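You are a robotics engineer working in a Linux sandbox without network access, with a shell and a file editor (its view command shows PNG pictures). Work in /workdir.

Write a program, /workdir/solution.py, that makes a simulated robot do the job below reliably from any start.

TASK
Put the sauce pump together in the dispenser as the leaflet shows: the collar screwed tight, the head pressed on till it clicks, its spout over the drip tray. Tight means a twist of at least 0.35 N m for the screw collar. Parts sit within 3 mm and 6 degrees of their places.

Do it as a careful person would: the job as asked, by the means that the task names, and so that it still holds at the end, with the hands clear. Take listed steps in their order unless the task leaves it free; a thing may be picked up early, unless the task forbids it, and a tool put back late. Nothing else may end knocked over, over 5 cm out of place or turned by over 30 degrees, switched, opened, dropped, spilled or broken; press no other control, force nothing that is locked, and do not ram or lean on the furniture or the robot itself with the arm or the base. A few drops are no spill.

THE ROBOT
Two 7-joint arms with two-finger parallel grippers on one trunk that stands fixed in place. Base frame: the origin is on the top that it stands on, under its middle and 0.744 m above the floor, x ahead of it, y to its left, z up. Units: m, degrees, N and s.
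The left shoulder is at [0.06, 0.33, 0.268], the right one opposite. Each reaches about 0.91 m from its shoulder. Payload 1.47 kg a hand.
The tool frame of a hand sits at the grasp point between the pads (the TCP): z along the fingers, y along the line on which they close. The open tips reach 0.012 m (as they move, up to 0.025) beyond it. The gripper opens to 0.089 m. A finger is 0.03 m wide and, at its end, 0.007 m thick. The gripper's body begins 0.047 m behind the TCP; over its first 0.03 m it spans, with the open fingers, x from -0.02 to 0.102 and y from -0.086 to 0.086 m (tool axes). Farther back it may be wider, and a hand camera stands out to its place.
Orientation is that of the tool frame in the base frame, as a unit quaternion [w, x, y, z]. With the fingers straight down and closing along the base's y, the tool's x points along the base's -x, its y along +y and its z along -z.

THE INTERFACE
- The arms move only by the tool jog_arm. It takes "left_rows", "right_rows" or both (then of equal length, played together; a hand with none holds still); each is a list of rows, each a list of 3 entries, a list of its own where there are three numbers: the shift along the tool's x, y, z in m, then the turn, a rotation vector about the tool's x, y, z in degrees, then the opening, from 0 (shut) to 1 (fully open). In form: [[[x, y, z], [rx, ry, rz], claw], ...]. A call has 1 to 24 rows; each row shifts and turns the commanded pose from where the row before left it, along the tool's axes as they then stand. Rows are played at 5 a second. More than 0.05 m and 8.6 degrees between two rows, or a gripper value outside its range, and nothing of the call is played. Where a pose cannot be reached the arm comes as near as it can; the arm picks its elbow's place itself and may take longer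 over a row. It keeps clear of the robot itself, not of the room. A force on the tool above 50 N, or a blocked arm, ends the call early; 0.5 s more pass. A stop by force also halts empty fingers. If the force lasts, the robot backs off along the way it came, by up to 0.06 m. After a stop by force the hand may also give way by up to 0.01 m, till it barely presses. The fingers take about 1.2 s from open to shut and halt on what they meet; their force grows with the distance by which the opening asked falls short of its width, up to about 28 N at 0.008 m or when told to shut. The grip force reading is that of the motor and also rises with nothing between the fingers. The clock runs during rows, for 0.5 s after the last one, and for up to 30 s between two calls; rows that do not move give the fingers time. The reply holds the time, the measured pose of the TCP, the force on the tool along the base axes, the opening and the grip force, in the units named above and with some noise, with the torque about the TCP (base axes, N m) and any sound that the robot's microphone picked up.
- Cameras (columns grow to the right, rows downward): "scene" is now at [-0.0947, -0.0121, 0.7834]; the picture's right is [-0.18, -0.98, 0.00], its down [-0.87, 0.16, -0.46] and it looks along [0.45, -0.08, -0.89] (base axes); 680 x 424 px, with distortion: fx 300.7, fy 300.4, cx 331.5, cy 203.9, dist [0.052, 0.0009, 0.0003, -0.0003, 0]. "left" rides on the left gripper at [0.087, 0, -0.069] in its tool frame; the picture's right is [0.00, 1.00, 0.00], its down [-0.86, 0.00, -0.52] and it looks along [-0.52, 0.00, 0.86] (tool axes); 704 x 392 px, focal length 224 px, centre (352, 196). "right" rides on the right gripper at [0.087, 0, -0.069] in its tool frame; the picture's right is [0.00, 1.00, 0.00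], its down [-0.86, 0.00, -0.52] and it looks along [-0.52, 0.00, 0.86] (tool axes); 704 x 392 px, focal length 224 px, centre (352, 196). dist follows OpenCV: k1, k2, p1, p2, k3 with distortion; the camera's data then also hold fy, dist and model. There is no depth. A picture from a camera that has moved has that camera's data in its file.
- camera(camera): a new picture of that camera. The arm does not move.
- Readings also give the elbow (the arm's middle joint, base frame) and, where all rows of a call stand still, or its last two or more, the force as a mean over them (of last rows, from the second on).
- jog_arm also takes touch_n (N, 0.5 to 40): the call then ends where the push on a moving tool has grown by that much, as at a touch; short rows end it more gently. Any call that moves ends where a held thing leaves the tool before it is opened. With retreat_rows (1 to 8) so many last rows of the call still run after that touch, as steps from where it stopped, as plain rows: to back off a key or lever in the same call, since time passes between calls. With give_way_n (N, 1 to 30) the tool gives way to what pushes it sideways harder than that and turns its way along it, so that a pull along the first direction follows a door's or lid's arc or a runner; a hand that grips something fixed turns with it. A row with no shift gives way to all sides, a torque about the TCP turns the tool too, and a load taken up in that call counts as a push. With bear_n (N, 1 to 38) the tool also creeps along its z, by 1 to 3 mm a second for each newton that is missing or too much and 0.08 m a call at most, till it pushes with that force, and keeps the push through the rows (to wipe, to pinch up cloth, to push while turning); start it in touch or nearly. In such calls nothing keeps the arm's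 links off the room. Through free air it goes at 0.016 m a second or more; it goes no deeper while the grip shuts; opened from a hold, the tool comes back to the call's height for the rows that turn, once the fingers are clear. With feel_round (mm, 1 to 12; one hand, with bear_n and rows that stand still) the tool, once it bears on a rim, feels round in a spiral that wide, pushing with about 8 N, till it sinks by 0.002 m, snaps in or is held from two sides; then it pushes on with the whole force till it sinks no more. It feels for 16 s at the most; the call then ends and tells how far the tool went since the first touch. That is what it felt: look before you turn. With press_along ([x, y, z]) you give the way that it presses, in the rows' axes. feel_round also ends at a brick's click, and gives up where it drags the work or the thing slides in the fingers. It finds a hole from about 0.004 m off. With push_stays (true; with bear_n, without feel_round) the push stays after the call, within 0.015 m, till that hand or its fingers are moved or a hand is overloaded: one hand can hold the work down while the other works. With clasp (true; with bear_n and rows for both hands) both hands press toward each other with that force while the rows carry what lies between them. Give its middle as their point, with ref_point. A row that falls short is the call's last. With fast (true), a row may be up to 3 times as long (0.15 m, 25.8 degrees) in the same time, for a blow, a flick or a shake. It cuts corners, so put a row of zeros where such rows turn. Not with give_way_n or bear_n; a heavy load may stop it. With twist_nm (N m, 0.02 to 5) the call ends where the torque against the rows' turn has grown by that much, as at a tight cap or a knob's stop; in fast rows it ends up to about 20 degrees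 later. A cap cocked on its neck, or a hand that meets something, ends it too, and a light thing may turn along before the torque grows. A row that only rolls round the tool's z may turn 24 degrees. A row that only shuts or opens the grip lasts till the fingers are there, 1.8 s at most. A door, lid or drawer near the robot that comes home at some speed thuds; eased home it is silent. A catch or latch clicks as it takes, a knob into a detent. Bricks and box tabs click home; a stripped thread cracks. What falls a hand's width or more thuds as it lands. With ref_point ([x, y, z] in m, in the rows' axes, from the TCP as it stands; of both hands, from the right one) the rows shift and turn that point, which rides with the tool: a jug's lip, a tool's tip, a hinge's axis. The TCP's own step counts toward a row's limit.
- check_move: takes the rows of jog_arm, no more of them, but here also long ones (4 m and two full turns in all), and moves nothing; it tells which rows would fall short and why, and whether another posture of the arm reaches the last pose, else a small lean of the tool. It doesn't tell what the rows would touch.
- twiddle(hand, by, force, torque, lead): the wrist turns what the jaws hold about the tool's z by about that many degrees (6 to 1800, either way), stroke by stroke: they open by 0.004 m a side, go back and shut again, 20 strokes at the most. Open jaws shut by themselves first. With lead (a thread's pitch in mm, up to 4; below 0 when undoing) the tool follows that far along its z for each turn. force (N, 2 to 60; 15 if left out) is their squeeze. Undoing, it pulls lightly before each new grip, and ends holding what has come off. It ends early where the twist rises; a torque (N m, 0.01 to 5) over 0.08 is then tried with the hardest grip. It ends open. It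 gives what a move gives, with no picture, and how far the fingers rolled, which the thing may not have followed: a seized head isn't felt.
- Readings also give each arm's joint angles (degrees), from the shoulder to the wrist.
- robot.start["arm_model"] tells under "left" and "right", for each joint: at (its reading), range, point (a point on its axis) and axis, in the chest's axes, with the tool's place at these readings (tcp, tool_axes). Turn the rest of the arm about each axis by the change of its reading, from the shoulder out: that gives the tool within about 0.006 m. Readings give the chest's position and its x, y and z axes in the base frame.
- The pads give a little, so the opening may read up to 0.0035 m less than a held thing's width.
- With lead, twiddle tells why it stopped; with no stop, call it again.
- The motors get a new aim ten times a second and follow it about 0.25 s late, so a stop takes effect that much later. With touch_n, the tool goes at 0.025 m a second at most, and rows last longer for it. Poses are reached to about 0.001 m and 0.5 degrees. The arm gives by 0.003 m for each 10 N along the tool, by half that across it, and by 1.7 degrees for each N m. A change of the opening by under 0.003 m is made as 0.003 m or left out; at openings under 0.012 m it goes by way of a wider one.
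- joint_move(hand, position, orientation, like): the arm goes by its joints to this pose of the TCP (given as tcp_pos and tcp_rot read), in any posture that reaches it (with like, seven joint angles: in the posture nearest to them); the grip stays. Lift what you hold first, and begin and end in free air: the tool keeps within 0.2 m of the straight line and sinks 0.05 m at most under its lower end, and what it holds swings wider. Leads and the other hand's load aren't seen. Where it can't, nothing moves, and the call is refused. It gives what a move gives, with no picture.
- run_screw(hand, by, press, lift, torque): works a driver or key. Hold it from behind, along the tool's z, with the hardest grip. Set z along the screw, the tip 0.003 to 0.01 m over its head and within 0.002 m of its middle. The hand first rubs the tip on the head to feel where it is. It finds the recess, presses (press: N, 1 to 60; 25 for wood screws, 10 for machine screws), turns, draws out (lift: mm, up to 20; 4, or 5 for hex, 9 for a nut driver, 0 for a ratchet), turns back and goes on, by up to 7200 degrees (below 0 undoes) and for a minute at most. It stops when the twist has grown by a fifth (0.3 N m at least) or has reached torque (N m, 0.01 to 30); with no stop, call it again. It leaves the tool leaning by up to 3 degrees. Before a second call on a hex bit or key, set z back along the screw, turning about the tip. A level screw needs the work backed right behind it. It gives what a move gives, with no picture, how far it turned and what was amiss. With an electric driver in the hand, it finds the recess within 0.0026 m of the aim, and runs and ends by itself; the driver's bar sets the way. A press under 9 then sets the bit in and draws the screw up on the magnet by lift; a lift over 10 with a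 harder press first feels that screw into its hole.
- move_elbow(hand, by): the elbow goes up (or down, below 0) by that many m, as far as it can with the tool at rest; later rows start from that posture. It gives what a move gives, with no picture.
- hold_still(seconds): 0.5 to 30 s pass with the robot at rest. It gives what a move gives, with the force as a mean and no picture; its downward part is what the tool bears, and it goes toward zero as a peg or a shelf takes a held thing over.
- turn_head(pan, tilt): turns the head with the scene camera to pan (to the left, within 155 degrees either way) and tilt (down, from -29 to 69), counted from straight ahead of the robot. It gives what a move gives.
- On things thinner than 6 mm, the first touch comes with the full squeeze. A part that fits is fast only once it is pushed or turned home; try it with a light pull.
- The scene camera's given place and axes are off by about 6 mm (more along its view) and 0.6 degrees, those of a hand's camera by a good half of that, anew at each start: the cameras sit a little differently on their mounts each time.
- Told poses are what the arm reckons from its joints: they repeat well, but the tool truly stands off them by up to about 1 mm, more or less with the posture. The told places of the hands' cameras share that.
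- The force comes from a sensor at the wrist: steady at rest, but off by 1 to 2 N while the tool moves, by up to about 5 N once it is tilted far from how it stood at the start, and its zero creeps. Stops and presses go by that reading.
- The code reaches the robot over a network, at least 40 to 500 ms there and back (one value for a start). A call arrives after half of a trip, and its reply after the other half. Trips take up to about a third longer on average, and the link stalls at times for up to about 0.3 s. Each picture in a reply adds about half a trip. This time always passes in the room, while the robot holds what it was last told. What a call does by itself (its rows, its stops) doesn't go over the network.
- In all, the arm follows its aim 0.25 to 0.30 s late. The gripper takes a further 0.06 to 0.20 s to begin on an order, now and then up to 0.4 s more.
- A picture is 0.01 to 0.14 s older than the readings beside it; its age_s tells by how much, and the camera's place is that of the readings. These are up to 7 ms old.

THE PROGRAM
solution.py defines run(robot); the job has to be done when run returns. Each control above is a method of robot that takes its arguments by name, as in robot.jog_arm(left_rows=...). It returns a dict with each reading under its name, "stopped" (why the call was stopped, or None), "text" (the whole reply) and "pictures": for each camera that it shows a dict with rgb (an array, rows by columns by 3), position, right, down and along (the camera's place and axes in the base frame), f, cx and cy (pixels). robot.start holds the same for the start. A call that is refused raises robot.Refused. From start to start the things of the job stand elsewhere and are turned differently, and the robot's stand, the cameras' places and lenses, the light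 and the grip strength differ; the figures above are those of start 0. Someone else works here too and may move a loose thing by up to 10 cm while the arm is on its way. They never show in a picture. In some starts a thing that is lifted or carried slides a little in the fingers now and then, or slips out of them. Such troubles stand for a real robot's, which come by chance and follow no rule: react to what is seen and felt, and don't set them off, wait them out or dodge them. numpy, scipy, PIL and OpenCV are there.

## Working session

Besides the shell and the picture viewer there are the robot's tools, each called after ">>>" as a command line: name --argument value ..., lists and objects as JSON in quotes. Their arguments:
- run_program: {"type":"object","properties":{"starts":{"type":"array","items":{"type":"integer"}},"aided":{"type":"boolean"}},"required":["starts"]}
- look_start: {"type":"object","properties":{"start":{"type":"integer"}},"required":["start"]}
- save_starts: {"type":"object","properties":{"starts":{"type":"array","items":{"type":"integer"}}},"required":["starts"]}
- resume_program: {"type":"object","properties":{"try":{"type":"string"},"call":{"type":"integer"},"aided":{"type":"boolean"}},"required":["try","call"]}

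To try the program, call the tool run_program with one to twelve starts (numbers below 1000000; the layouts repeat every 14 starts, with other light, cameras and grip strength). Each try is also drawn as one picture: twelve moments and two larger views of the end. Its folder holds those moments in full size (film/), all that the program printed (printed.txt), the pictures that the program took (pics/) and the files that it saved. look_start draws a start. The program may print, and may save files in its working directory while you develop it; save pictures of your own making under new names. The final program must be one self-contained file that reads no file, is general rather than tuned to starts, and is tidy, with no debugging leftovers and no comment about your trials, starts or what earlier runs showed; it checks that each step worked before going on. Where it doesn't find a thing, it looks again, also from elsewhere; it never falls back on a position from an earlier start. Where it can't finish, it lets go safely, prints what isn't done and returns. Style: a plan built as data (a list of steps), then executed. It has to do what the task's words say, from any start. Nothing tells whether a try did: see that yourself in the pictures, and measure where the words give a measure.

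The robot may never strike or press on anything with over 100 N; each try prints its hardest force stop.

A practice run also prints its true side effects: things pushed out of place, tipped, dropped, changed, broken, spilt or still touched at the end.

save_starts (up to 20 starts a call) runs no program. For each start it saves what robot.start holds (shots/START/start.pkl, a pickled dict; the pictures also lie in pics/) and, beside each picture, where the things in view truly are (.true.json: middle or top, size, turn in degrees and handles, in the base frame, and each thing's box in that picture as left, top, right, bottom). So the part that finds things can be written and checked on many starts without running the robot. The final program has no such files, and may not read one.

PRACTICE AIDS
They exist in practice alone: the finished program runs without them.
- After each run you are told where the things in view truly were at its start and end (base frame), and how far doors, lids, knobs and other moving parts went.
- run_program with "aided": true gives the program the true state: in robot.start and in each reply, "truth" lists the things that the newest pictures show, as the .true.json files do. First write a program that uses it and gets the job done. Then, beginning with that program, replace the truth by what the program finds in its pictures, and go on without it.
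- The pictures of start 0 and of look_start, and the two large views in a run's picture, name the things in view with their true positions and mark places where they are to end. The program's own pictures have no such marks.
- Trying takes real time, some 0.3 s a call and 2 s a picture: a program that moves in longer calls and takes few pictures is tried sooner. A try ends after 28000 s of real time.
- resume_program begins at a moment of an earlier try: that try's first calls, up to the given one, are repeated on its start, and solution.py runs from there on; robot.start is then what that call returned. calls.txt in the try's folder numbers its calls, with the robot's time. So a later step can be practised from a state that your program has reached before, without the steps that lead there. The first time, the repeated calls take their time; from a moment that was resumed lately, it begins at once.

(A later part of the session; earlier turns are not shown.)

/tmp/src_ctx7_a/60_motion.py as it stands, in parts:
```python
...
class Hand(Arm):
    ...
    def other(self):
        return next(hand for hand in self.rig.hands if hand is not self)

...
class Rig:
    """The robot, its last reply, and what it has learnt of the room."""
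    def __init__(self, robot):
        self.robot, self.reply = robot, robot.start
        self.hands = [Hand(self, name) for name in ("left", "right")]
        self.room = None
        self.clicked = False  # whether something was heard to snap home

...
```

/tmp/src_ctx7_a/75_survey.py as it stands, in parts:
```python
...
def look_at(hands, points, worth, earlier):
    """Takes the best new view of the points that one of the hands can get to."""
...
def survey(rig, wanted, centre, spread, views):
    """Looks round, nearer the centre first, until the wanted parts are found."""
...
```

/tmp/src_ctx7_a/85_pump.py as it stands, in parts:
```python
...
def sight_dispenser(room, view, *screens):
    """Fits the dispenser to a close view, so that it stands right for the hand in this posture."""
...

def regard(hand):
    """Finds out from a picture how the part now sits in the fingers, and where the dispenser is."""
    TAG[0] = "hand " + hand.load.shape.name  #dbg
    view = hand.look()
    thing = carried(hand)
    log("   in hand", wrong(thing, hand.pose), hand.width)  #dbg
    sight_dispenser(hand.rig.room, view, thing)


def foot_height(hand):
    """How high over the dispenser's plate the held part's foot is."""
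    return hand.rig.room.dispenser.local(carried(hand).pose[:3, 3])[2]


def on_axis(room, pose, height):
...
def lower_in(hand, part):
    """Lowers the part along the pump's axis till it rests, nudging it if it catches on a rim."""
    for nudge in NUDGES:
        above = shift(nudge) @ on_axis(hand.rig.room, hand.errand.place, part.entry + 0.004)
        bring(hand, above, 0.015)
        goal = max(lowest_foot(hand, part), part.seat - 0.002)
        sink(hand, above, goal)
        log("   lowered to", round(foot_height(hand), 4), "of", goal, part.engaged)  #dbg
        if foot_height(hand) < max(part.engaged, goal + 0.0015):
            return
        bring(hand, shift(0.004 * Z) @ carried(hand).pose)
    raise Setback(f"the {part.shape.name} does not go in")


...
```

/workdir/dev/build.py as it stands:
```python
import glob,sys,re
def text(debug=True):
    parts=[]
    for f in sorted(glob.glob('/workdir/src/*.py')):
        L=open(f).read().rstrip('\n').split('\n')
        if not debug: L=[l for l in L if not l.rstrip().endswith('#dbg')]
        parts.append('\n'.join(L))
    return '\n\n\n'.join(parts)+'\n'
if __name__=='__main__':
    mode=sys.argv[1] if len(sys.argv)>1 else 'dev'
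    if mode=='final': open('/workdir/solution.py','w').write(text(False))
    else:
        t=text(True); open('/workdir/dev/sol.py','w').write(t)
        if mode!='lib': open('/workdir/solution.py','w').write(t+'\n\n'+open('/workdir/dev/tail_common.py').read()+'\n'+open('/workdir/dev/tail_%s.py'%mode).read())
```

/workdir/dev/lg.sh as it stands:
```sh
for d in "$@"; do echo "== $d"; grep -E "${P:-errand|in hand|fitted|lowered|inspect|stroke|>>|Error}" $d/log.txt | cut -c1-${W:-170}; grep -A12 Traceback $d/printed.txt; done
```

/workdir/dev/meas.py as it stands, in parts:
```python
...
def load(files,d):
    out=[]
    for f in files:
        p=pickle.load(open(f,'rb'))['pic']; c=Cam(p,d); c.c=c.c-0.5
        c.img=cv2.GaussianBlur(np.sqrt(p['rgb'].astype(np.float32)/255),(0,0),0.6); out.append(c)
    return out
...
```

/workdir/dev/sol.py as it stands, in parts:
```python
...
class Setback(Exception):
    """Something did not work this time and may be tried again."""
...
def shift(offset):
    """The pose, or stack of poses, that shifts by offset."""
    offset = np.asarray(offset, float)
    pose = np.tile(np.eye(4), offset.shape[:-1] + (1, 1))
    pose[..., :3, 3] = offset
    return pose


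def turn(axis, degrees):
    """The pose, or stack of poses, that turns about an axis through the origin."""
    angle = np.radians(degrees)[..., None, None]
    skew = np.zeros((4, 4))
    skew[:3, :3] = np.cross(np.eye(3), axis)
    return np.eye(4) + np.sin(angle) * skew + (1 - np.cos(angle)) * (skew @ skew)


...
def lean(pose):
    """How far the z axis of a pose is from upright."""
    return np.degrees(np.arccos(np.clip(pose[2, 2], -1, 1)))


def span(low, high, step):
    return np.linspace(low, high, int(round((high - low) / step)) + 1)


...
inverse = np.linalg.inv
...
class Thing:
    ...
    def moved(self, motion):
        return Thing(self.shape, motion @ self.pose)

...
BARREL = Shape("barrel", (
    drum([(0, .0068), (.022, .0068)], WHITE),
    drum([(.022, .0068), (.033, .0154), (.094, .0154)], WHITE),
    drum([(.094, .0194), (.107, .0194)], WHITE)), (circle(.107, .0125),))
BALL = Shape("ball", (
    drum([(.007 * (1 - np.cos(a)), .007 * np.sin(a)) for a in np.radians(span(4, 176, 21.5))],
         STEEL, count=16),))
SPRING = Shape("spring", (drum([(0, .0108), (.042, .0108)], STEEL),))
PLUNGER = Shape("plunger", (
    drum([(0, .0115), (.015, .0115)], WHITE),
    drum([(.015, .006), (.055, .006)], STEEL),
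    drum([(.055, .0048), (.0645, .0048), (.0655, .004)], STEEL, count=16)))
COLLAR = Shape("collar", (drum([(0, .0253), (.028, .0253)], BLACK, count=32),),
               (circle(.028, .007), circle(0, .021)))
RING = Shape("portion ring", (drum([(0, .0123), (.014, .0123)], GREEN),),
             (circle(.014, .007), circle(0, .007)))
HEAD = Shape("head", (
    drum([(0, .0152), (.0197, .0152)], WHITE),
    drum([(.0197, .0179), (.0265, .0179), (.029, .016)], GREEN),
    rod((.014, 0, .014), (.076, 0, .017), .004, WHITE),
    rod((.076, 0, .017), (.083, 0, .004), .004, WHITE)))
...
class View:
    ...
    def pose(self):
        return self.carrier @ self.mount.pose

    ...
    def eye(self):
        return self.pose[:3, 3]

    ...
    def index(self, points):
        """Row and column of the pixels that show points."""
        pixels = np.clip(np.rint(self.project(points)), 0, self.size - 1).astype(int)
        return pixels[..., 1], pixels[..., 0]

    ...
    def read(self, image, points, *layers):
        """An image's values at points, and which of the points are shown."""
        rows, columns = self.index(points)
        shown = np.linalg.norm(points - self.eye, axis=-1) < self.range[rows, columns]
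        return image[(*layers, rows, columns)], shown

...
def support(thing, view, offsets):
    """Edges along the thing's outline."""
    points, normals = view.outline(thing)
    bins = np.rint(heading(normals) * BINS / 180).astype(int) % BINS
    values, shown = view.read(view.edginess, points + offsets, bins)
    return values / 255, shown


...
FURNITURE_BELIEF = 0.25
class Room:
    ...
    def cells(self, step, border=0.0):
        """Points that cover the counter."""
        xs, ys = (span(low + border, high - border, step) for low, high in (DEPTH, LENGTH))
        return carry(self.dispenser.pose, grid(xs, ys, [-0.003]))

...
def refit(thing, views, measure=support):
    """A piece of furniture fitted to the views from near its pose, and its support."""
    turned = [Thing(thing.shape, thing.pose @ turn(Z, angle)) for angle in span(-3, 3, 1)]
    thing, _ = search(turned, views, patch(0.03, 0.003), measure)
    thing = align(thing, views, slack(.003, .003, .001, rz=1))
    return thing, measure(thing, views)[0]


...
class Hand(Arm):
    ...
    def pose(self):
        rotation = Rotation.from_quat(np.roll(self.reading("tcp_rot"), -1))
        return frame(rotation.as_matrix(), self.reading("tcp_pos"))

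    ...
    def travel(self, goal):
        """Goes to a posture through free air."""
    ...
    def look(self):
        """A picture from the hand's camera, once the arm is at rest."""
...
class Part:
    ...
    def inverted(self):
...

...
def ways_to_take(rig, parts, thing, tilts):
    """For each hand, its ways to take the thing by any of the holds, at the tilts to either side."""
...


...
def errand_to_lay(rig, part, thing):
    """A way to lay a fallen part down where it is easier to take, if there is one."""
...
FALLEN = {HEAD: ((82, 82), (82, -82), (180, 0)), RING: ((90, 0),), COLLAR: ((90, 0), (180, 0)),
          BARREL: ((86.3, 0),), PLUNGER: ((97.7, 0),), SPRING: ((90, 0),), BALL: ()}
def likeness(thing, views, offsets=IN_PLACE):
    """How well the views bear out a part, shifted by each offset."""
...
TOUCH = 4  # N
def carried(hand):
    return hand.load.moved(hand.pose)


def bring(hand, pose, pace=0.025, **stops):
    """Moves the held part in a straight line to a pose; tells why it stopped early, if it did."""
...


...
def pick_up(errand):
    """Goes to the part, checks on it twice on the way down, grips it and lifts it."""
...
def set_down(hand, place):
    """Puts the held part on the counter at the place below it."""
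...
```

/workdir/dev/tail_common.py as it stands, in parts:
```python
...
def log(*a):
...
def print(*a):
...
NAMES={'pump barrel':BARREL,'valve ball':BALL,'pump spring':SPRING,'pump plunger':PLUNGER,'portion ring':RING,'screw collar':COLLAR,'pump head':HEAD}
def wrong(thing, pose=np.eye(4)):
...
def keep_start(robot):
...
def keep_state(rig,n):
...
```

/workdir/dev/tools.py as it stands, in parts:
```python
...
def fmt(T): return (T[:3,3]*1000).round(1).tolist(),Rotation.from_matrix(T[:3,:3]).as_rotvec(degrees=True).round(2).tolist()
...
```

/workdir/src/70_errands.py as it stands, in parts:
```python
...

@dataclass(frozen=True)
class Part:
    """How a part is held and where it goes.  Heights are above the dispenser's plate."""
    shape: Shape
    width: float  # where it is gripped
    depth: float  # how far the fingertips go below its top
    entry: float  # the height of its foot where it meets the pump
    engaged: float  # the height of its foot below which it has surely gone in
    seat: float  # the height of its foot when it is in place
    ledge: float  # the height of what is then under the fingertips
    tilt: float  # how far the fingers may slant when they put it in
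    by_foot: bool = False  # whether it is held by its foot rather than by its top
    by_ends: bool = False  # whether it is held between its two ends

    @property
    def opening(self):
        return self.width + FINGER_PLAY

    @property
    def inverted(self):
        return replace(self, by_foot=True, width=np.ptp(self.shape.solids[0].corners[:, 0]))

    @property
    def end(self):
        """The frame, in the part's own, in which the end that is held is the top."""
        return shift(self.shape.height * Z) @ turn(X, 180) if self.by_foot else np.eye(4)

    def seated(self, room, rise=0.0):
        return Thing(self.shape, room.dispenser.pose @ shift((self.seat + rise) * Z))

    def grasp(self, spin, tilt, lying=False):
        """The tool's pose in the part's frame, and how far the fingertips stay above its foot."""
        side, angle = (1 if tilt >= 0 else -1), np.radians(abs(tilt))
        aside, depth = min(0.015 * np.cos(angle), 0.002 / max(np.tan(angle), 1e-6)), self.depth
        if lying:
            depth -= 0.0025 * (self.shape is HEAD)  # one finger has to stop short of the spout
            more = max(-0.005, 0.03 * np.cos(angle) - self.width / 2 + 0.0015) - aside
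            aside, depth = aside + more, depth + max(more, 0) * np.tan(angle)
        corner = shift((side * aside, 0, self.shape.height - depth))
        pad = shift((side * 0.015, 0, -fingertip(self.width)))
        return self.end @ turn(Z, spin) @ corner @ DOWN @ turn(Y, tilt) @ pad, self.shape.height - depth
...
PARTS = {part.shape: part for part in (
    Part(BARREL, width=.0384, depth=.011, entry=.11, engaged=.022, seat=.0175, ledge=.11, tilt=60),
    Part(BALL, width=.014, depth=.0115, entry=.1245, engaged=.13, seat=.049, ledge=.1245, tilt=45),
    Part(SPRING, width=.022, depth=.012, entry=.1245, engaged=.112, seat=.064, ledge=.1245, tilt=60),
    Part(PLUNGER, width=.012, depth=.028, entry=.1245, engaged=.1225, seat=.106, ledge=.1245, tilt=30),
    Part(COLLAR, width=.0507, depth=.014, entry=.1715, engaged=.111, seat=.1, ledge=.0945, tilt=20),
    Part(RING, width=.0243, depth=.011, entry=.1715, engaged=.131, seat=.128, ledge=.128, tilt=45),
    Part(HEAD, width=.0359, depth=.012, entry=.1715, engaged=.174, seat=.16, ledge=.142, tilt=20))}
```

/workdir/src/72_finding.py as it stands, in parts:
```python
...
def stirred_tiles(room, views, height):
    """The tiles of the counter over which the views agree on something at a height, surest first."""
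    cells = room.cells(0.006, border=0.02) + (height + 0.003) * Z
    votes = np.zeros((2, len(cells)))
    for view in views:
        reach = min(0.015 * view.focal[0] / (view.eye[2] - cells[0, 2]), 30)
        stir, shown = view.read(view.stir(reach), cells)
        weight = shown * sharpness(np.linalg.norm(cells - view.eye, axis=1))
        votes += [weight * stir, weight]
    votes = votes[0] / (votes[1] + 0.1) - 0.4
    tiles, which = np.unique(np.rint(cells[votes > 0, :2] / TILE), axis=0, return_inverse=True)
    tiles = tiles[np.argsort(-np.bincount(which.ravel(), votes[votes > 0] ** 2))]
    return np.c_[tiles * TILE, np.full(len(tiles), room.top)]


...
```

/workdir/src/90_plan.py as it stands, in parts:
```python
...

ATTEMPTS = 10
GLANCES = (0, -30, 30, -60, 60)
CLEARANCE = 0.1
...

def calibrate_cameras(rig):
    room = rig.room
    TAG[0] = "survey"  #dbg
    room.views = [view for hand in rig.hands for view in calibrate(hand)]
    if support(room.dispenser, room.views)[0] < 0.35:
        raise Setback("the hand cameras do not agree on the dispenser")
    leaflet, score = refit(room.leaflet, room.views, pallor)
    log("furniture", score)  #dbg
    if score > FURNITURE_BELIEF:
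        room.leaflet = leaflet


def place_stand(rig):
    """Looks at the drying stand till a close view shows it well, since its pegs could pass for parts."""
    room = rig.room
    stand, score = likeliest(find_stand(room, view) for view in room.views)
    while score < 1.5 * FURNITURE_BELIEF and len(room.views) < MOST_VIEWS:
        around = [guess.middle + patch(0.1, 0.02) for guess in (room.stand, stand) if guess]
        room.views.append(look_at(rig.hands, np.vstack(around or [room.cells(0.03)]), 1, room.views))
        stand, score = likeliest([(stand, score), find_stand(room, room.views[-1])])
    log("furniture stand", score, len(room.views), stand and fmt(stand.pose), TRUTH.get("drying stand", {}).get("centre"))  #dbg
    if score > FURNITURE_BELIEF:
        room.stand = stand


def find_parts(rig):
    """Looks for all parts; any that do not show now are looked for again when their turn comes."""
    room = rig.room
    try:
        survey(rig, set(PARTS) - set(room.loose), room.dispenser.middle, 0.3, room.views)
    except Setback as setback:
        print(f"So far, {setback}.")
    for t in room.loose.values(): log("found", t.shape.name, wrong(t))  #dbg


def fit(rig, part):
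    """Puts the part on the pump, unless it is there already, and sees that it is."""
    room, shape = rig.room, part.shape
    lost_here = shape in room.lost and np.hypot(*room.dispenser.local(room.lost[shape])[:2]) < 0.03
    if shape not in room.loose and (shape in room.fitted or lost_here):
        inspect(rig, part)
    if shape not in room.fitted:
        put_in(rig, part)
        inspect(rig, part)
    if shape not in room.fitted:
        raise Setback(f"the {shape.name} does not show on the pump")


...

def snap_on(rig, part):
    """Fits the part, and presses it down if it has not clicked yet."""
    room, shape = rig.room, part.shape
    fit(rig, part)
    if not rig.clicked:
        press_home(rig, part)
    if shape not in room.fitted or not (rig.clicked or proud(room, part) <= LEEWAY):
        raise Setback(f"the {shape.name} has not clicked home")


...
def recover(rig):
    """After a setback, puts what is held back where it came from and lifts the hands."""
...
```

```bash
cd /workdir && python - <<'E'
p='src/85_pump.py'; s=open(p).read()
a=s.index('def regard'); b=s.index('def foot_height')
s=s[:a]+'''def regard(hand):
    """Finds out from a picture whether the part has slid in the fingers, and where the dispenser is."""
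    TAG[0] = "hand " + hand.load.shape.name  #dbg
    view = hand.look()
    slides = span(-0.002, 0.016, 0.0005)
    scores = likeness(carried(hand), [view], -slides[:, None] * Z)
    if scores.max() > 1.7 * max(scores[slides < 0.003].max(), 0.1):
        hand.load = carried(hand).moved(inverse(hand.pose) @ shift(-slides[scores.argmax()] * Z))
        log("   SLID", slides[scores.argmax()], scores.max())  #dbg
    log("   in hand", wrong(carried(hand), hand.pose), hand.width)  #dbg
    sight_dispenser(hand.rig.room, view, carried(hand))


'''+s[b:]
s=s.replace("        bring(hand, above, 0.015)\n","        bring(hand, above, 0.015, touch_n=2 * TOUCH)\n")
open(p,'w').write(s)
E
cat dev/tail_drop.py
```

```text
_pick_up=pick_up; TODO={COLLAR:1,RING:1,HEAD:2}
def pick_up(errand):
    _pick_up(errand); hand=errand.hand; sh=hand.load.shape
    if TODO.get(sh,0)>0 and lean(errand.thing.pose)<45:
        TODO[sh]-=1; rng=np.random.default_rng(int(hand.rig.reply['time']*100))
        if sh is not BALL: hand.glide(shift(0.01*Z)@hand.pose@turn(Y,-rng.uniform(5,25))@turn(X,rng.uniform(-12,12)))
        m=carried(hand).middle; hand.open_to(PARTS[sh].opening); hand.open_to(0); hand.rig.room.lost[sh]=m
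        r=hand.rig.robot.camera(camera='scene'); log('>> DROPPED',sh.name,m,[(t['centre'],t['tilt']) for t in r['truth'] if NAMES.get(t['name']) is sh])
        raise Setback('test drop')
```

```bash
cd /workdir && cat > dev/tail_ends.py <<'E'
_fetch=fetch; _ways=ways_to_lay; TODO={SPRING,COLLAR,RING}
def do(e):
    log("errand TEST",e.thing.shape.name,e.hand.name,e.part.by_ends,round(e.cost,1),180-lean(e.thing.pose@e.grasp))
    pick_up(e); e.hand.travel(e.arrival); set_down(e.hand,e.place)
    r=e.hand.rig.robot.camera(camera=e.hand.name); log('>> LAID',e.hand.rig.room.loose[e.thing.shape].middle,[(t['centre'],t['tilt']) for t in r['truth'] if NAMES.get(t['name']) is e.thing.shape])
def fetch(rig,part):
    global ways_to_lay
    room=rig.room; sh=part.shape
    if sh in TODO and sh in room.loose:
        TODO.remove(sh); t=room.loose[sh]
        if lean(t.pose)<45: do(errand_to_lay(rig,part,Thing(sh,t.pose@part.inverted.end)))
        ways_to_lay=lambda rig,part,t:[(ways_to_take(rig,[replace(part,by_ends=True,width=sh.height)],t,[30]),[t])]
        try: e=errand_to_lay(rig,part,room.loose[sh])
        finally: ways_to_lay=_ways
        do(e); room.lost[sh]=room.loose.pop(sh).middle
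    return _fetch(rig,part)
FALLEN[RING]+=((180,0),); FALLEN[SPRING]+=((180,0),)
_rec=recognise
def recognise(*a):
    k=dict(FALLEN); FALLEN[RING]=FALLEN[RING][:1]; FALLEN[SPRING]=FALLEN[SPRING][:1]
    try: return _rec(*a)
    finally: FALLEN.update(k)
E
python dev/build.py ends
```

```text
(no output)
```

>>> run_program --starts '[181,174]' --aided true

```text
start 181: the program ran to its end; ended at 937 s after 571 calls; force stops 0; side effects: none; picture: runs/035_start181/film.png
truly, at the start (base frame, m): pump barrel middle [0.168, 0.122, 0.044], turned -39.0 degrees; valve ball middle [0.174, 0.05, -0.003], turned 60.0 degrees; pump spring middle [0.006, -0.121, 0.011], turned 86.0 degrees; pump plunger middle [0.403, -0.206, 0.023], turned 142.0 degrees; portion ring middle [0.079, -0.219, -0.003], turned -134.0 degrees; screw collar middle [0.241, -0.297, 0.004], turned 124.0 degrees; pump head middle [0.395, -0.327, 0.005], turned 16.0 degrees; sauce pump leaflet middle [0.491, 0.01, 0.123], turned -59.0 degrees
truly, at the end (base frame, m): portion ring middle [0.265, -0.09, 0.128], turned 178.0 degrees; screw collar middle [0.265, -0.09, 0.107], turned -91.0 degrees; pump head middle [0.239, -0.113, 0.167], turned -49.0 degrees; sauce pump leaflet middle [0.491, 0.01, 0.123], turned -59.0 degrees
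Trying to put the spring into the barrel: the spring is not where it was.
Trying to slide the portion ring onto the stem: the portion ring does not go in.
Trying to slide the portion ring onto the stem: the portion ring has moved.
The pump is put together.

start 174: the program ran to its end; ended at 749 s after 516 calls; force stops 0; side effects: none; picture: runs/035_start174/film.png
truly, at the start (base frame, m): pump barrel middle [0.584, 0.22, 0.046], turned 135.0 degrees; valve ball middle [0.647, 0.403, 0.0], turned 126.0 degrees; pump spring middle [0.205, 0.223, 0.003], turned 53.0 degrees; pump plunger middle [0.12, 0.097, 0.025], turned -47.0 degrees; portion ring middle [0.359, 0.318, 0.0], turned -147.0 degrees; screw collar middle [0.06, -0.16, 0.007], turned 30.0 degrees; pump head middle [0.026, 0.133, 0.007], turned -106.0 degrees; sauce pump leaflet middle [0.573, -0.039, 0.125], turned -127.0 degrees; drying stand middle [0.523, 0.291, 0.024], turned -147.0 degrees
truly, at the end (base frame, m): pump plunger middle [0.336, 0.128, 0.134], turned -75.0 degrees; portion ring middle [0.336, 0.128, 0.131], turned -11.0 degrees; screw collar middle [0.336, 0.129, 0.11], turned 173.0 degrees; pump head middle [0.317, 0.157, 0.17], turned -147.0 degrees
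Parking the right arm: the right arm was stopped on its way: refused: it found no way there; nothing moved.
Parking the right arm: the right arm was stopped on its way: refused: it found no way there; nothing moved.
Parking the left arm: the left arm was stopped on its way: refused: it found no way there; nothing moved.
The pump is put together.
```

```bash
cd /workdir; P="errand|in hand|lowered|gripped|furniture|SLID|>>" W=150 bash dev/lg.sh runs/035_start181 | cut -c1-150; P="TEST|LAID|furniture|SLID" bash dev/lg.sh runs/035_start174
```

```text
== runs/035_start181
furniture 0.6399896957143483 0.22548458079952757
furniture 0.33443945916733087
furniture stand 0.5271361598740718 6 ([77.7, 68.7, -10.9], [0.0, -0.0, -48.44]) [0.076, 0.07, 0.021]
errand barrel right True 1.9 tilt 0 lean 0 [ 77.   0.  -0. 120.  -0.  60. -13.] [ 50. -31.  -0. 142.  -0.  70. -22.]
   gripped barrel 0.0384 28.2 [0.1 0.  0.2]
   in hand ('err', [1.5, -0.6, 0.7], 'lean 0.1/0', '') 0.0384
   lowered to 0.0173 of 0.015958989938729087 0.022
errand ball right True 2.7 tilt 0 lean 0 [ 73.  -4.   0. 141.  -0.  43.  28.] [ 50. -27.  -0. 152.  -0.  55.  23.]
   gripped ball 0.0139 28.0 [0.1 0.2 0.2]
   in hand ('err', [-0.3, -0.4, 1.3], 'lean 0.4/2', '') 0.0139
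   lowered to 0.124 of 0.12394677380489222 0.13
errand TEST spring right False 11.2 30.0
   gripped spring 0.0221 27.5 [-1.  -0.3 -0.8]
>> LAID [0.231  0.3094 0.0001] [([0.23, 0.309, 0.001], 90)]
errand TEST spring right True 6.7 30.00069414670014
>> Trying to put the spring into the barrel: the spring is not where it was.
errand spring right True 7.6 tilt 30 lean 90 [ 75.  44.  -1. 109.   5. -33.  -2.] [ 52.   1.   0. 120.  -2.  89.  -4.]
   gripped spring 0.0221 27.9 [ 0.2 -0.2  5.3]
   in hand ('err', [-1.0, -1.0, 0.9], 'lean 0.0/1', '') 0.0221
   lowered to 0.1051 of 0.10454187671599591 0.112
errand plunger left True 1.9 tilt 0 lean 0 [ 57.  36.  -0.  78.   0.  65. 102.] [ 64.   1.  -0. 120.   0.  60. 105.]
   gripped plunger 0.012 27.5 [-0.1  0.   0.2]
   in hand ('err', [0.3, 0.4, 1.3], 'lean 0.2/0', '') 0.012
   lowered to 0.1201 of 0.104 0.1225
errand TEST collar left False 9.0 44.99999999569735
   gripped collar 0.0516 27.3 [-0.1  0.1  0.3]
>> LAID [0.2162 0.0982 0.014 ] [([0.214, 0.098, 0.016], 90)]
errand TEST collar right True 9.5 30.000716091398033
   gripped collar 0.0281 27.8 [0.5 0.9 1.4]
>> LAID [0.2175 0.0992 0.0141] [([0.238, 0.092, 0.016], 90)]
errand collar left False 4.0 tilt 60 lean 90 [ 68.  -3.   1. 139. -19.  69. -28.] [  51.   54.   -0.   67.   60.   82. -122.]
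   gripped collar 0.0512 27.3 [-0.2  0.1  0.5]
errand collar left True 2.2 tilt 0 lean 0 [ 69.  46.  -0.  68.   0.  67. -81.] [ 64.  -0.  -0. 117.   0.  63. -89.]
   gripped collar 0.0512 27.3 [-0.5  0.1  0.3]
   in hand ('err', [0.2, 0.4, 1.0], 'lean 0.2/0', '') 0.0512
   lowered to 0.1083 of 0.098 0.111
errand TEST portion ring left False 12.6 60.000000000362945
   gripped portion ring 0.0248 28.3 [-0.3 -0.5  1.7]
>> LAID [0.152  0.1723 0.0017] [([0.153, 0.172, 0.003], 90)]
errand TEST portion ring right True 8.8 30.000724608705696
   gripped portion ring 0.0139 28.1 [0.8 0.8 1.2]
>> LAID [0.2179 0.0989 0.0017] [([0.225, 0.096, 0.003], 90)]
errand portion ring right True 6.2 tilt 45 lean 90 [ 69.   3.  -0. 165.   0. -33.  -0.] [ 52.  13.   0. 106.  -3. 106.  -4.]
   gripped portion ring 0.024 28.1 [-1.8  0.2  3.9]
   in hand ('err', [-1.7, -0.8, 7.3], 'lean 0.1/5', '') 0.024
   lowered to 0.1687 of 0.13585690734682007 0.131
   lowered to 0.1689 of 0.1359001253943792 0.131
   lowered to 0.1687 of 0.13585577054153403 0.131
   lowered to 0.169 of 0.13584761185096048 0.131
   lowered to 0.1681 of 0.13581435694356364 0.131
   lowered to 0.1688 of 0.13581435694356364 0.131
   lowered to 0.169 of 0.1358290387003901 0.131
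   lowered to 0.1672 of 0.1358319583941251 0.131
   lowered to 0.1679 of 0.13590012539437923 0.131
>> Trying to slide the portion ring onto the stem: the portion ring does not go in.
errand portion ring right True 6.1 tilt 45 lean 90 [ 69.   3.  -0. 165.   0. -33.  -0.] [ 52.  13.   0. 106.  -3. 106.  -4.]
>> Trying to slide the portion ring onto the stem: the portion ring has moved.
errand portion ring right True 2.9 tilt 0 lean 0 [ 69.   9.   0. 125.  -0.  45.  -6.] [ 50. -30.  -0. 146.  -0.  64.   8.]
   gripped portion ring 0.0248 28.5 [ 0.1 -0.3  0.3]
   in hand ('err', [-0.5, -0.4, 2.1], 'lean 0.3/0', '') 0.0244
   lowered to 0.127 of 0.12699494284838153 0.131
errand head left True 1.6 tilt 0 lean 0 [ 62.  58.  -0.  45.   0.  77. -11.] [ 64.  -1.  -0. 117.   0.  64. -75.]
   gripped head 0.036 28.0 [ 0.1 -0.3  0.6]
   in hand ('err', [-0.4, -0.5, 1.6], 'lean 0.4/0', 'yaw -0') 0.036
   lowered to 0.1716 of 0.158 0.174
>> The pump is put together.
== runs/035_start174
furniture 0.6161367428695312 0.49517048198589786
furniture 0.5023016418818912
furniture stand 0.5189713255987333 6 ([522.8, 290.9, -8.5], [-0.0, -0.0, -147.16]) [0.523, 0.291, 0.024]
errand TEST spring right True 10.7 29.99999999999997
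>> LAID [ 0.3904 -0.0001  0.0029] [([0.39, 0.001, 0.003], 90)]
errand TEST collar left False 7.8 44.99999999932032
>> LAID [ 0.2656 -0.0823  0.0173] [([0.265, -0.085, 0.019], 90)]
errand TEST collar left True 8.9 30.000003490318818
>> LAID [ 0.2649 -0.0824  0.0173] [([0.265, -0.075, 0.019], 90)]
errand TEST portion ring right False 11.4 30.000000000513637
>> LAID [ 0.2379 -0.0402  0.0043] [([0.238, -0.039, 0.005], 90)]
errand TEST portion ring left True 10.1 30.000008085043902
>> LAID [ 0.2378 -0.0405  0.0043] [([0.238, -0.038, 0.005], 90)]
```

```bash
cd /workdir && grep -n "rig.hands" src/*.py | cut -c1-150; python - <<'E'
import glob,re,numpy as np
R=[]
for f in sorted(glob.glob('runs/0[23]*/log.txt')):
    L=[l for l in open(f) if l.startswith('   calibrate')]
    for l in L[2::3]: R.append((float(re.findall(r'\[([\d.]+) *\]$',l.strip())[0]),f[5:-8],l.split()[1]))
print(len(R),sorted(R)[:5])
E
```

```text
src/60_motion.py:60:        return next(hand for hand in self.rig.hands if hand is not self)
src/70_errands.py:166:                                 for hand in rig.hands for variant in either_way(thing))])
src/70_errands.py:189:    robot = np.vstack([MAST_BALLS, *(hand.column for hand in rig.hands)])
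src/70_errands.py:211:    return [[errand for hold in holds for errand in takings(hand, *hold)] for hand in rig.hands]
src/75_survey.py:24:    for hand in rig.hands:
src/75_survey.py:95:        views.append(look_at(rig.hands, points, worth, views))
src/85_pump.py:27:    for hand in rig.hands:
src/85_pump.py:275:    strokes = [(longest_stroke(hand, over_pump(room, height), part.opening), hand) for hand in rig.hands]
src/90_plan.py:14:            for hand in rig.hands:
src/90_plan.py:19:            room = Room(dispenser, [hand.base for hand in rig.hands])
src/90_plan.py:32:    room.views = [view for hand in rig.hands for view in calibrate(hand)]
src/90_plan.py:47:        room.views.append(look_at(rig.hands, np.vstack(around or [room.cells(0.03)]), 1, room.views))
src/90_plan.py:112:    for hand in rig.hands:
src/90_plan.py:120:    for hand in rig.hands:
114 [(0.5371, '029_start152', 'right'), (0.546, '034_start180', 'left'), (0.5479, '030_start152', 'right'), (0.5492, '029_start152', 'left'), (0.5514, '030_start152', 'left')]
```

```bash
cd /workdir && python - <<'E'
def edit(p,*pairs):
    s=open(p).read()
    for a,b in pairs:
        assert s.count(a)==1,(p,a,s.count(a)); s=s.replace(a,b)
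    open(p,'w').write(s)
edit('src/70_errands.py',("for hand in rig.hands for variant","for hand in rig.ready for variant"),("*hold)] for hand in rig.hands]","*hold)] for hand in rig.ready]"),
 ("seat=.128, ledge=.128, tilt=45","seat=.128, ledge=.128, tilt=20"))
edit('src/75_survey.py',("look_at(rig.hands, points, worth","look_at(rig.ready, points, worth"))
edit('src/85_pump.py',("    for hand in rig.hands:\n","    for hand in rig.ready:\n"),("hand) for hand in rig.hands]","hand) for hand in rig.ready]"))
edit('src/60_motion.py',('''        self.room = None
''','''        self.ready = []  # the hands whose cameras are calibrated
        self.room = None
'''))
edit('src/72_finding.py',("reach = min(0.015 * view.focal[0] / (view.eye[2] - cells[0, 2]), 30)","reach = 0.015 * view.focal[0] / max(view.eye[2] - cells[0, 2], 0.11)"))
p='src/90_plan.py'; s=open(p).read()
a=s.index('def calibrate_cameras'); b=s.index('def place_stand')
s=s[:a]+'''def ready_hand(rig, name):
    """Calibrates the hand's camera, and fits the leaflet to its views."""
    room, hand = rig.room, next(hand for hand in rig.hands if hand.name == name)
    before = room.dispenser, hand.mount.pose
    views = calibrate(hand)
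    if support(room.dispenser, views)[0] < 0.4:
        room.dispenser, hand.mount.pose = before
        raise Setback("its views do not agree on the dispenser")
    rig.ready.append(hand)
    room.views += views
    leaflet, score = refit(room.leaflet, room.views, pallor)
    log("furniture", score)  #dbg
    if score > FURNITURE_BELIEF:
        room.leaflet = leaflet


'''+s[b:]
s=s.replace("look_at(rig.hands,","look_at(rig.ready,")
a=s.index('def find_parts'); b=s.index('def fit(')
s=s[:a]+'''def find_parts(rig):
    """Looks for all parts; any that do not show now are looked for again when their turn comes."""
    room = rig.room
    survey(rig, set(PARTS) - set(room.loose), room.dispenser.middle, 0.3, room.views)
    for t in room.loose.values(): log("found", t.shape.name, wrong(t))  #dbg


'''+s[b:]
s=s.replace('''def snap_on(''','''def screw_on(rig, part):
    """Fits the part and screws it tight."""
    fit(rig, part)
    tighten(rig, part)


def snap_on(''')
a=s.index('@dataclass(frozen=True)\nclass Step')
s=s[:a]+'''@dataclass(frozen=True)
class Step:
    """A piece of the job.  Its action checks its own result and raises Setback if that is wanting."""
    text: str
    action: callable
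    arguments: tuple = ()
    attempts: int = 10
    vital: bool = True  # whether the job ends where this step fails


PLAN = [
    Step("find the dispenser", find_furniture, attempts=3),
    Step("calibrate the left hand's camera", ready_hand, ("left",), attempts=3, vital=False),
    Step("calibrate the right hand's camera", ready_hand, ("right",), attempts=3, vital=False),
    Step("find the drying stand", place_stand, attempts=3, vital=False),
    Step("find the parts", find_parts, attempts=1, vital=False),
    Step("put the barrel into the dispenser's neck", seat, (PARTS[BARREL],)),
    Step("drop the ball into the barrel", fit, (PARTS[BALL],)),
    Step("put the spring into the barrel", fit, (PARTS[SPRING],)),
    Step("push the plunger into the barrel", seat, (PARTS[PLUNGER],)),
    Step("screw the collar tight on the neck", screw_on, (PARTS[COLLAR],)),
    Step("slide the portion ring onto the stem", seat, (PARTS[RING],)),
    Step("press the head on till it clicks", snap_on, (PARTS[HEAD],)),
    Step("point the spout over the drip tray", point_spout),
    Step("take the hands clear", stand_clear),
]


def carry_out(rig, step):
    """Tries a step till it has worked; tells whether it has."""
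    for _ in range(step.attempts):
        try:
            step.action(rig, *step.arguments)
            return True
        except Setback as setback:
            print(f"Trying to {step.text}: {setback}.")
            if rig.room:
                recover(rig)
    return False


def run(robot):
    keep_start(robot); TAG[0] = "survey"  #dbg
    rig = Rig(robot)
    for number, step in enumerate(PLAN):
        if not carry_out(rig, step) and step.vital:
            print("Not done: " + "; ".join(left.text for left in PLAN[number:]) + ".")
            return
        log("DONE", step.text, "t=%.0f" % rig.reply["time"]); keep_state(rig, max(number - 2, min(number, 1)))  #dbg
    print("The pump is put together.")
'''
s=s.replace("ATTEMPTS = 10\n","")
open(p,'w').write(s)
E
sed -i 's/^def rigof(d,f=.end.pkl.):$/&/; s/    for h in rig.hands: h.mount.pose=S\[.mounts.\]\[h.name\]/    rig.ready=rig.hands\n&/' dev/tools.py; grep -n "rig.ready" dev/tools.py
cat > dev/tail_odd.py <<'E'
_fd=find_dispenser; N=[0]
def find_dispenser(view):
    N[0]+=1; d,s=_fd(view); log('>> overview',N[0],s,fmt(d.pose))
    return d,s*(N[0]>2)
_cal=calibrate
def calibrate(hand):
    if len(hand.lookouts)<len(hand.other.lookouts): raise Setback('test')
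    return _cal(hand)
_tighten=tighten; T=[0]
def tighten(rig,part):
    _tighten(rig,part); T[0]+=1
    if T[0]==1: rig.room.fitted.pop(COLLAR); rig.room.lost[COLLAR]=rig.room.dispenser.middle; raise Setback('test')
_etp=errand_to_pump
def errand_to_pump(rig,part,thing):
    e=_etp(rig,part,thing)
    if e and part.shape is HEAD: e.place=e.place@turn(Z,12)
    return e
E
python dev/build.py odd
```

```text
84:    rig.ready=rig.hands
```

>>> run_program --starts '[185,188]' --aided true

```text
start 185: the program ran to its end; ended at 526 s after 372 calls; force stops 0; side effects: none; picture: runs/036_start185/film.png
truly, at the start (base frame, m): pump barrel middle [0.252, -0.211, 0.044], turned -60.0 degrees; valve ball middle [0.172, -0.236, -0.003], turned -96.0 degrees; pump spring middle [0.551, -0.18, 0.011], turned 118.0 degrees; pump plunger middle [0.47, -0.092, 0.023], turned -166.0 degrees; portion ring middle [0.419, -0.477, -0.003], turned -17.0 degrees; screw collar middle [0.327, -0.387, 0.004], turned 115.0 degrees; pump head middle [0.652, -0.255, 0.005], turned 124.0 degrees; sauce pump leaflet middle [0.545, 0.081, 0.123], turned -41.0 degrees; drying stand middle [0.19, -0.088, 0.021], turned -37.0 degrees
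truly, at the end (base frame, m): pump barrel middle [0.407, -0.207, 0.064], turned 91.0 degrees; pump spring middle [0.406, -0.207, 0.078], turned 134.0 degrees; pump plunger middle [0.407, -0.206, 0.131], turned 176.0 degrees; portion ring middle [0.407, -0.206, 0.128], turned 22.0 degrees; screw collar middle [0.407, -0.206, 0.107], turned -83.0 degrees; pump head middle [0.387, -0.234, 0.167], turned -37.0 degrees
Trying to calibrate the left hand's camera: test.
Trying to calibrate the left hand's camera: test.
Trying to calibrate the left hand's camera: test.
Trying to put the barrel into the dispenser's neck: the barrel has slipped out of the fingers.
Trying to screw the collar tight on the neck: test.
The pump is put together.

start 188: the program ran to its end; ended at 610 s after 385 calls; force stops 0; side effects: none; picture: runs/036_start188/film.png
truly, at the start (base frame, m): pump barrel middle [0.584, 0.22, 0.046], turned 135.0 degrees; valve ball middle [0.647, 0.403, 0.0], turned 126.0 degrees; pump spring middle [0.205, 0.223, 0.003], turned 53.0 degrees; pump plunger middle [0.12, 0.097, 0.025], turned -47.0 degrees; portion ring middle [0.359, 0.318, 0.0], turned -147.0 degrees; screw collar middle [0.06, -0.16, 0.007], turned 30.0 degrees; pump head middle [0.026, 0.133, 0.007], turned -106.0 degrees; sauce pump leaflet middle [0.573, -0.039, 0.125], turned -127.0 degrees; drying stand middle [0.523, 0.291, 0.024], turned -147.0 degrees
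truly, at the end (base frame, m): portion ring middle [0.336, 0.128, 0.131], turned -175.0 degrees; screw collar middle [0.336, 0.129, 0.11], turned -109.0 degrees; pump head middle [0.317, 0.157, 0.169], turned -147.0 degrees
Trying to calibrate the right hand's camera: test.
Trying to calibrate the right hand's camera: test.
Trying to calibrate the right hand's camera: test.
Trying to screw the collar tight on the neck: test.
Trying to press the head on till it clicks: the head has moved.
The pump is put together.
```

```bash
cd /workdir && ls src dev && wc -l src/*.py && cat dev/build.py && python dev/build.py final && wc solution.py
```

```text
dev:
__pycache__
ba.py
base.py
body.py
build.py
exp.py
fing.py
kin.py
layouts_raw.pkl
lg.sh
m1.py
m2.py
m3.py
meas.py
mont.py
ortho.py
ortho_p.py
par.sh
sol.py
t1.py
t10.py
t11.py
t12.py
t13.py
t14.py
t15.py
t16.py
t17.py
t18.py
t19.py
t2.py
t20.py
t21.py
t22.py
t23.py
t24.py
t25.py
t26.py
t27.py
t28.py
t29.py
t3.py
t30.py
t31.py
t32.py
t33.py
t34.py
t35.py
t36.py
t37.py
t38.py
t39.py
t4.py
t40.py
t41.py
t42.py
t43.py
t44.py
t45.py
t46.py
t47.py
t48.py
t49.py
t5.py
t50.py
t51.py
t52.py
t53.py
t54.py
t55.py
t56.py
t56a.py
t57.py
t58.py
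t6.py
t7.py
t8.py
t9.py
tail_a.py
tail_b.py
tail_common.py
tail_drop.py
tail_ends.py
tail_main.py
tail_odd.py
tail_survey.py
tools.py

src:
00_head.py
10_geometry.py
20_shapes.py
30_vision.py
40_body.py
50_room.py
60_motion.py
70_errands.py
72_finding.py
75_survey.py
80_handling.py
85_pump.py
90_plan.py
    21 src/00_head.py
   190 src/10_geometry.py
    72 src/20_shapes.py
   338 src/30_vision.py
   157 src/40_body.py
   105 src/50_room.py
   297 src/60_motion.py
   273 src/70_errands.py
   160 src/72_finding.py
    98 src/75_survey.py
    93 src/80_handling.py
   297 src/85_pump.py
   198 src/90_plan.py
  2299 total
import glob,sys,re
def text(debug=True):
    parts=[]
    for f in sorted(glob.glob('/workdir/src/*.py')):
        L=open(f).read().rstrip('\n').split('\n')
        if not debug: L=[l for l in L if not l.rstrip().endswith('#dbg')]
        parts.append('\n'.join(L))
    return '\n\n\n'.join(parts)+'\n'
if __name__=='__main__':
    mode=sys.argv[1] if len(sys.argv)>1 else 'dev'
    if mode=='final': open('/workdir/solution.py','w').write(text(False))
    else:
        t=text(True); open('/workdir/dev/sol.py','w').write(t)
        if mode!='lib': open('/workdir/solution.py','w').write(t+'\n\n'+open('/workdir/dev/tail_common.py').read()+'\n'+open('/workdir/dev/tail_%s.py'%mode).read())
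  2290  12560 104018 solution.py
```

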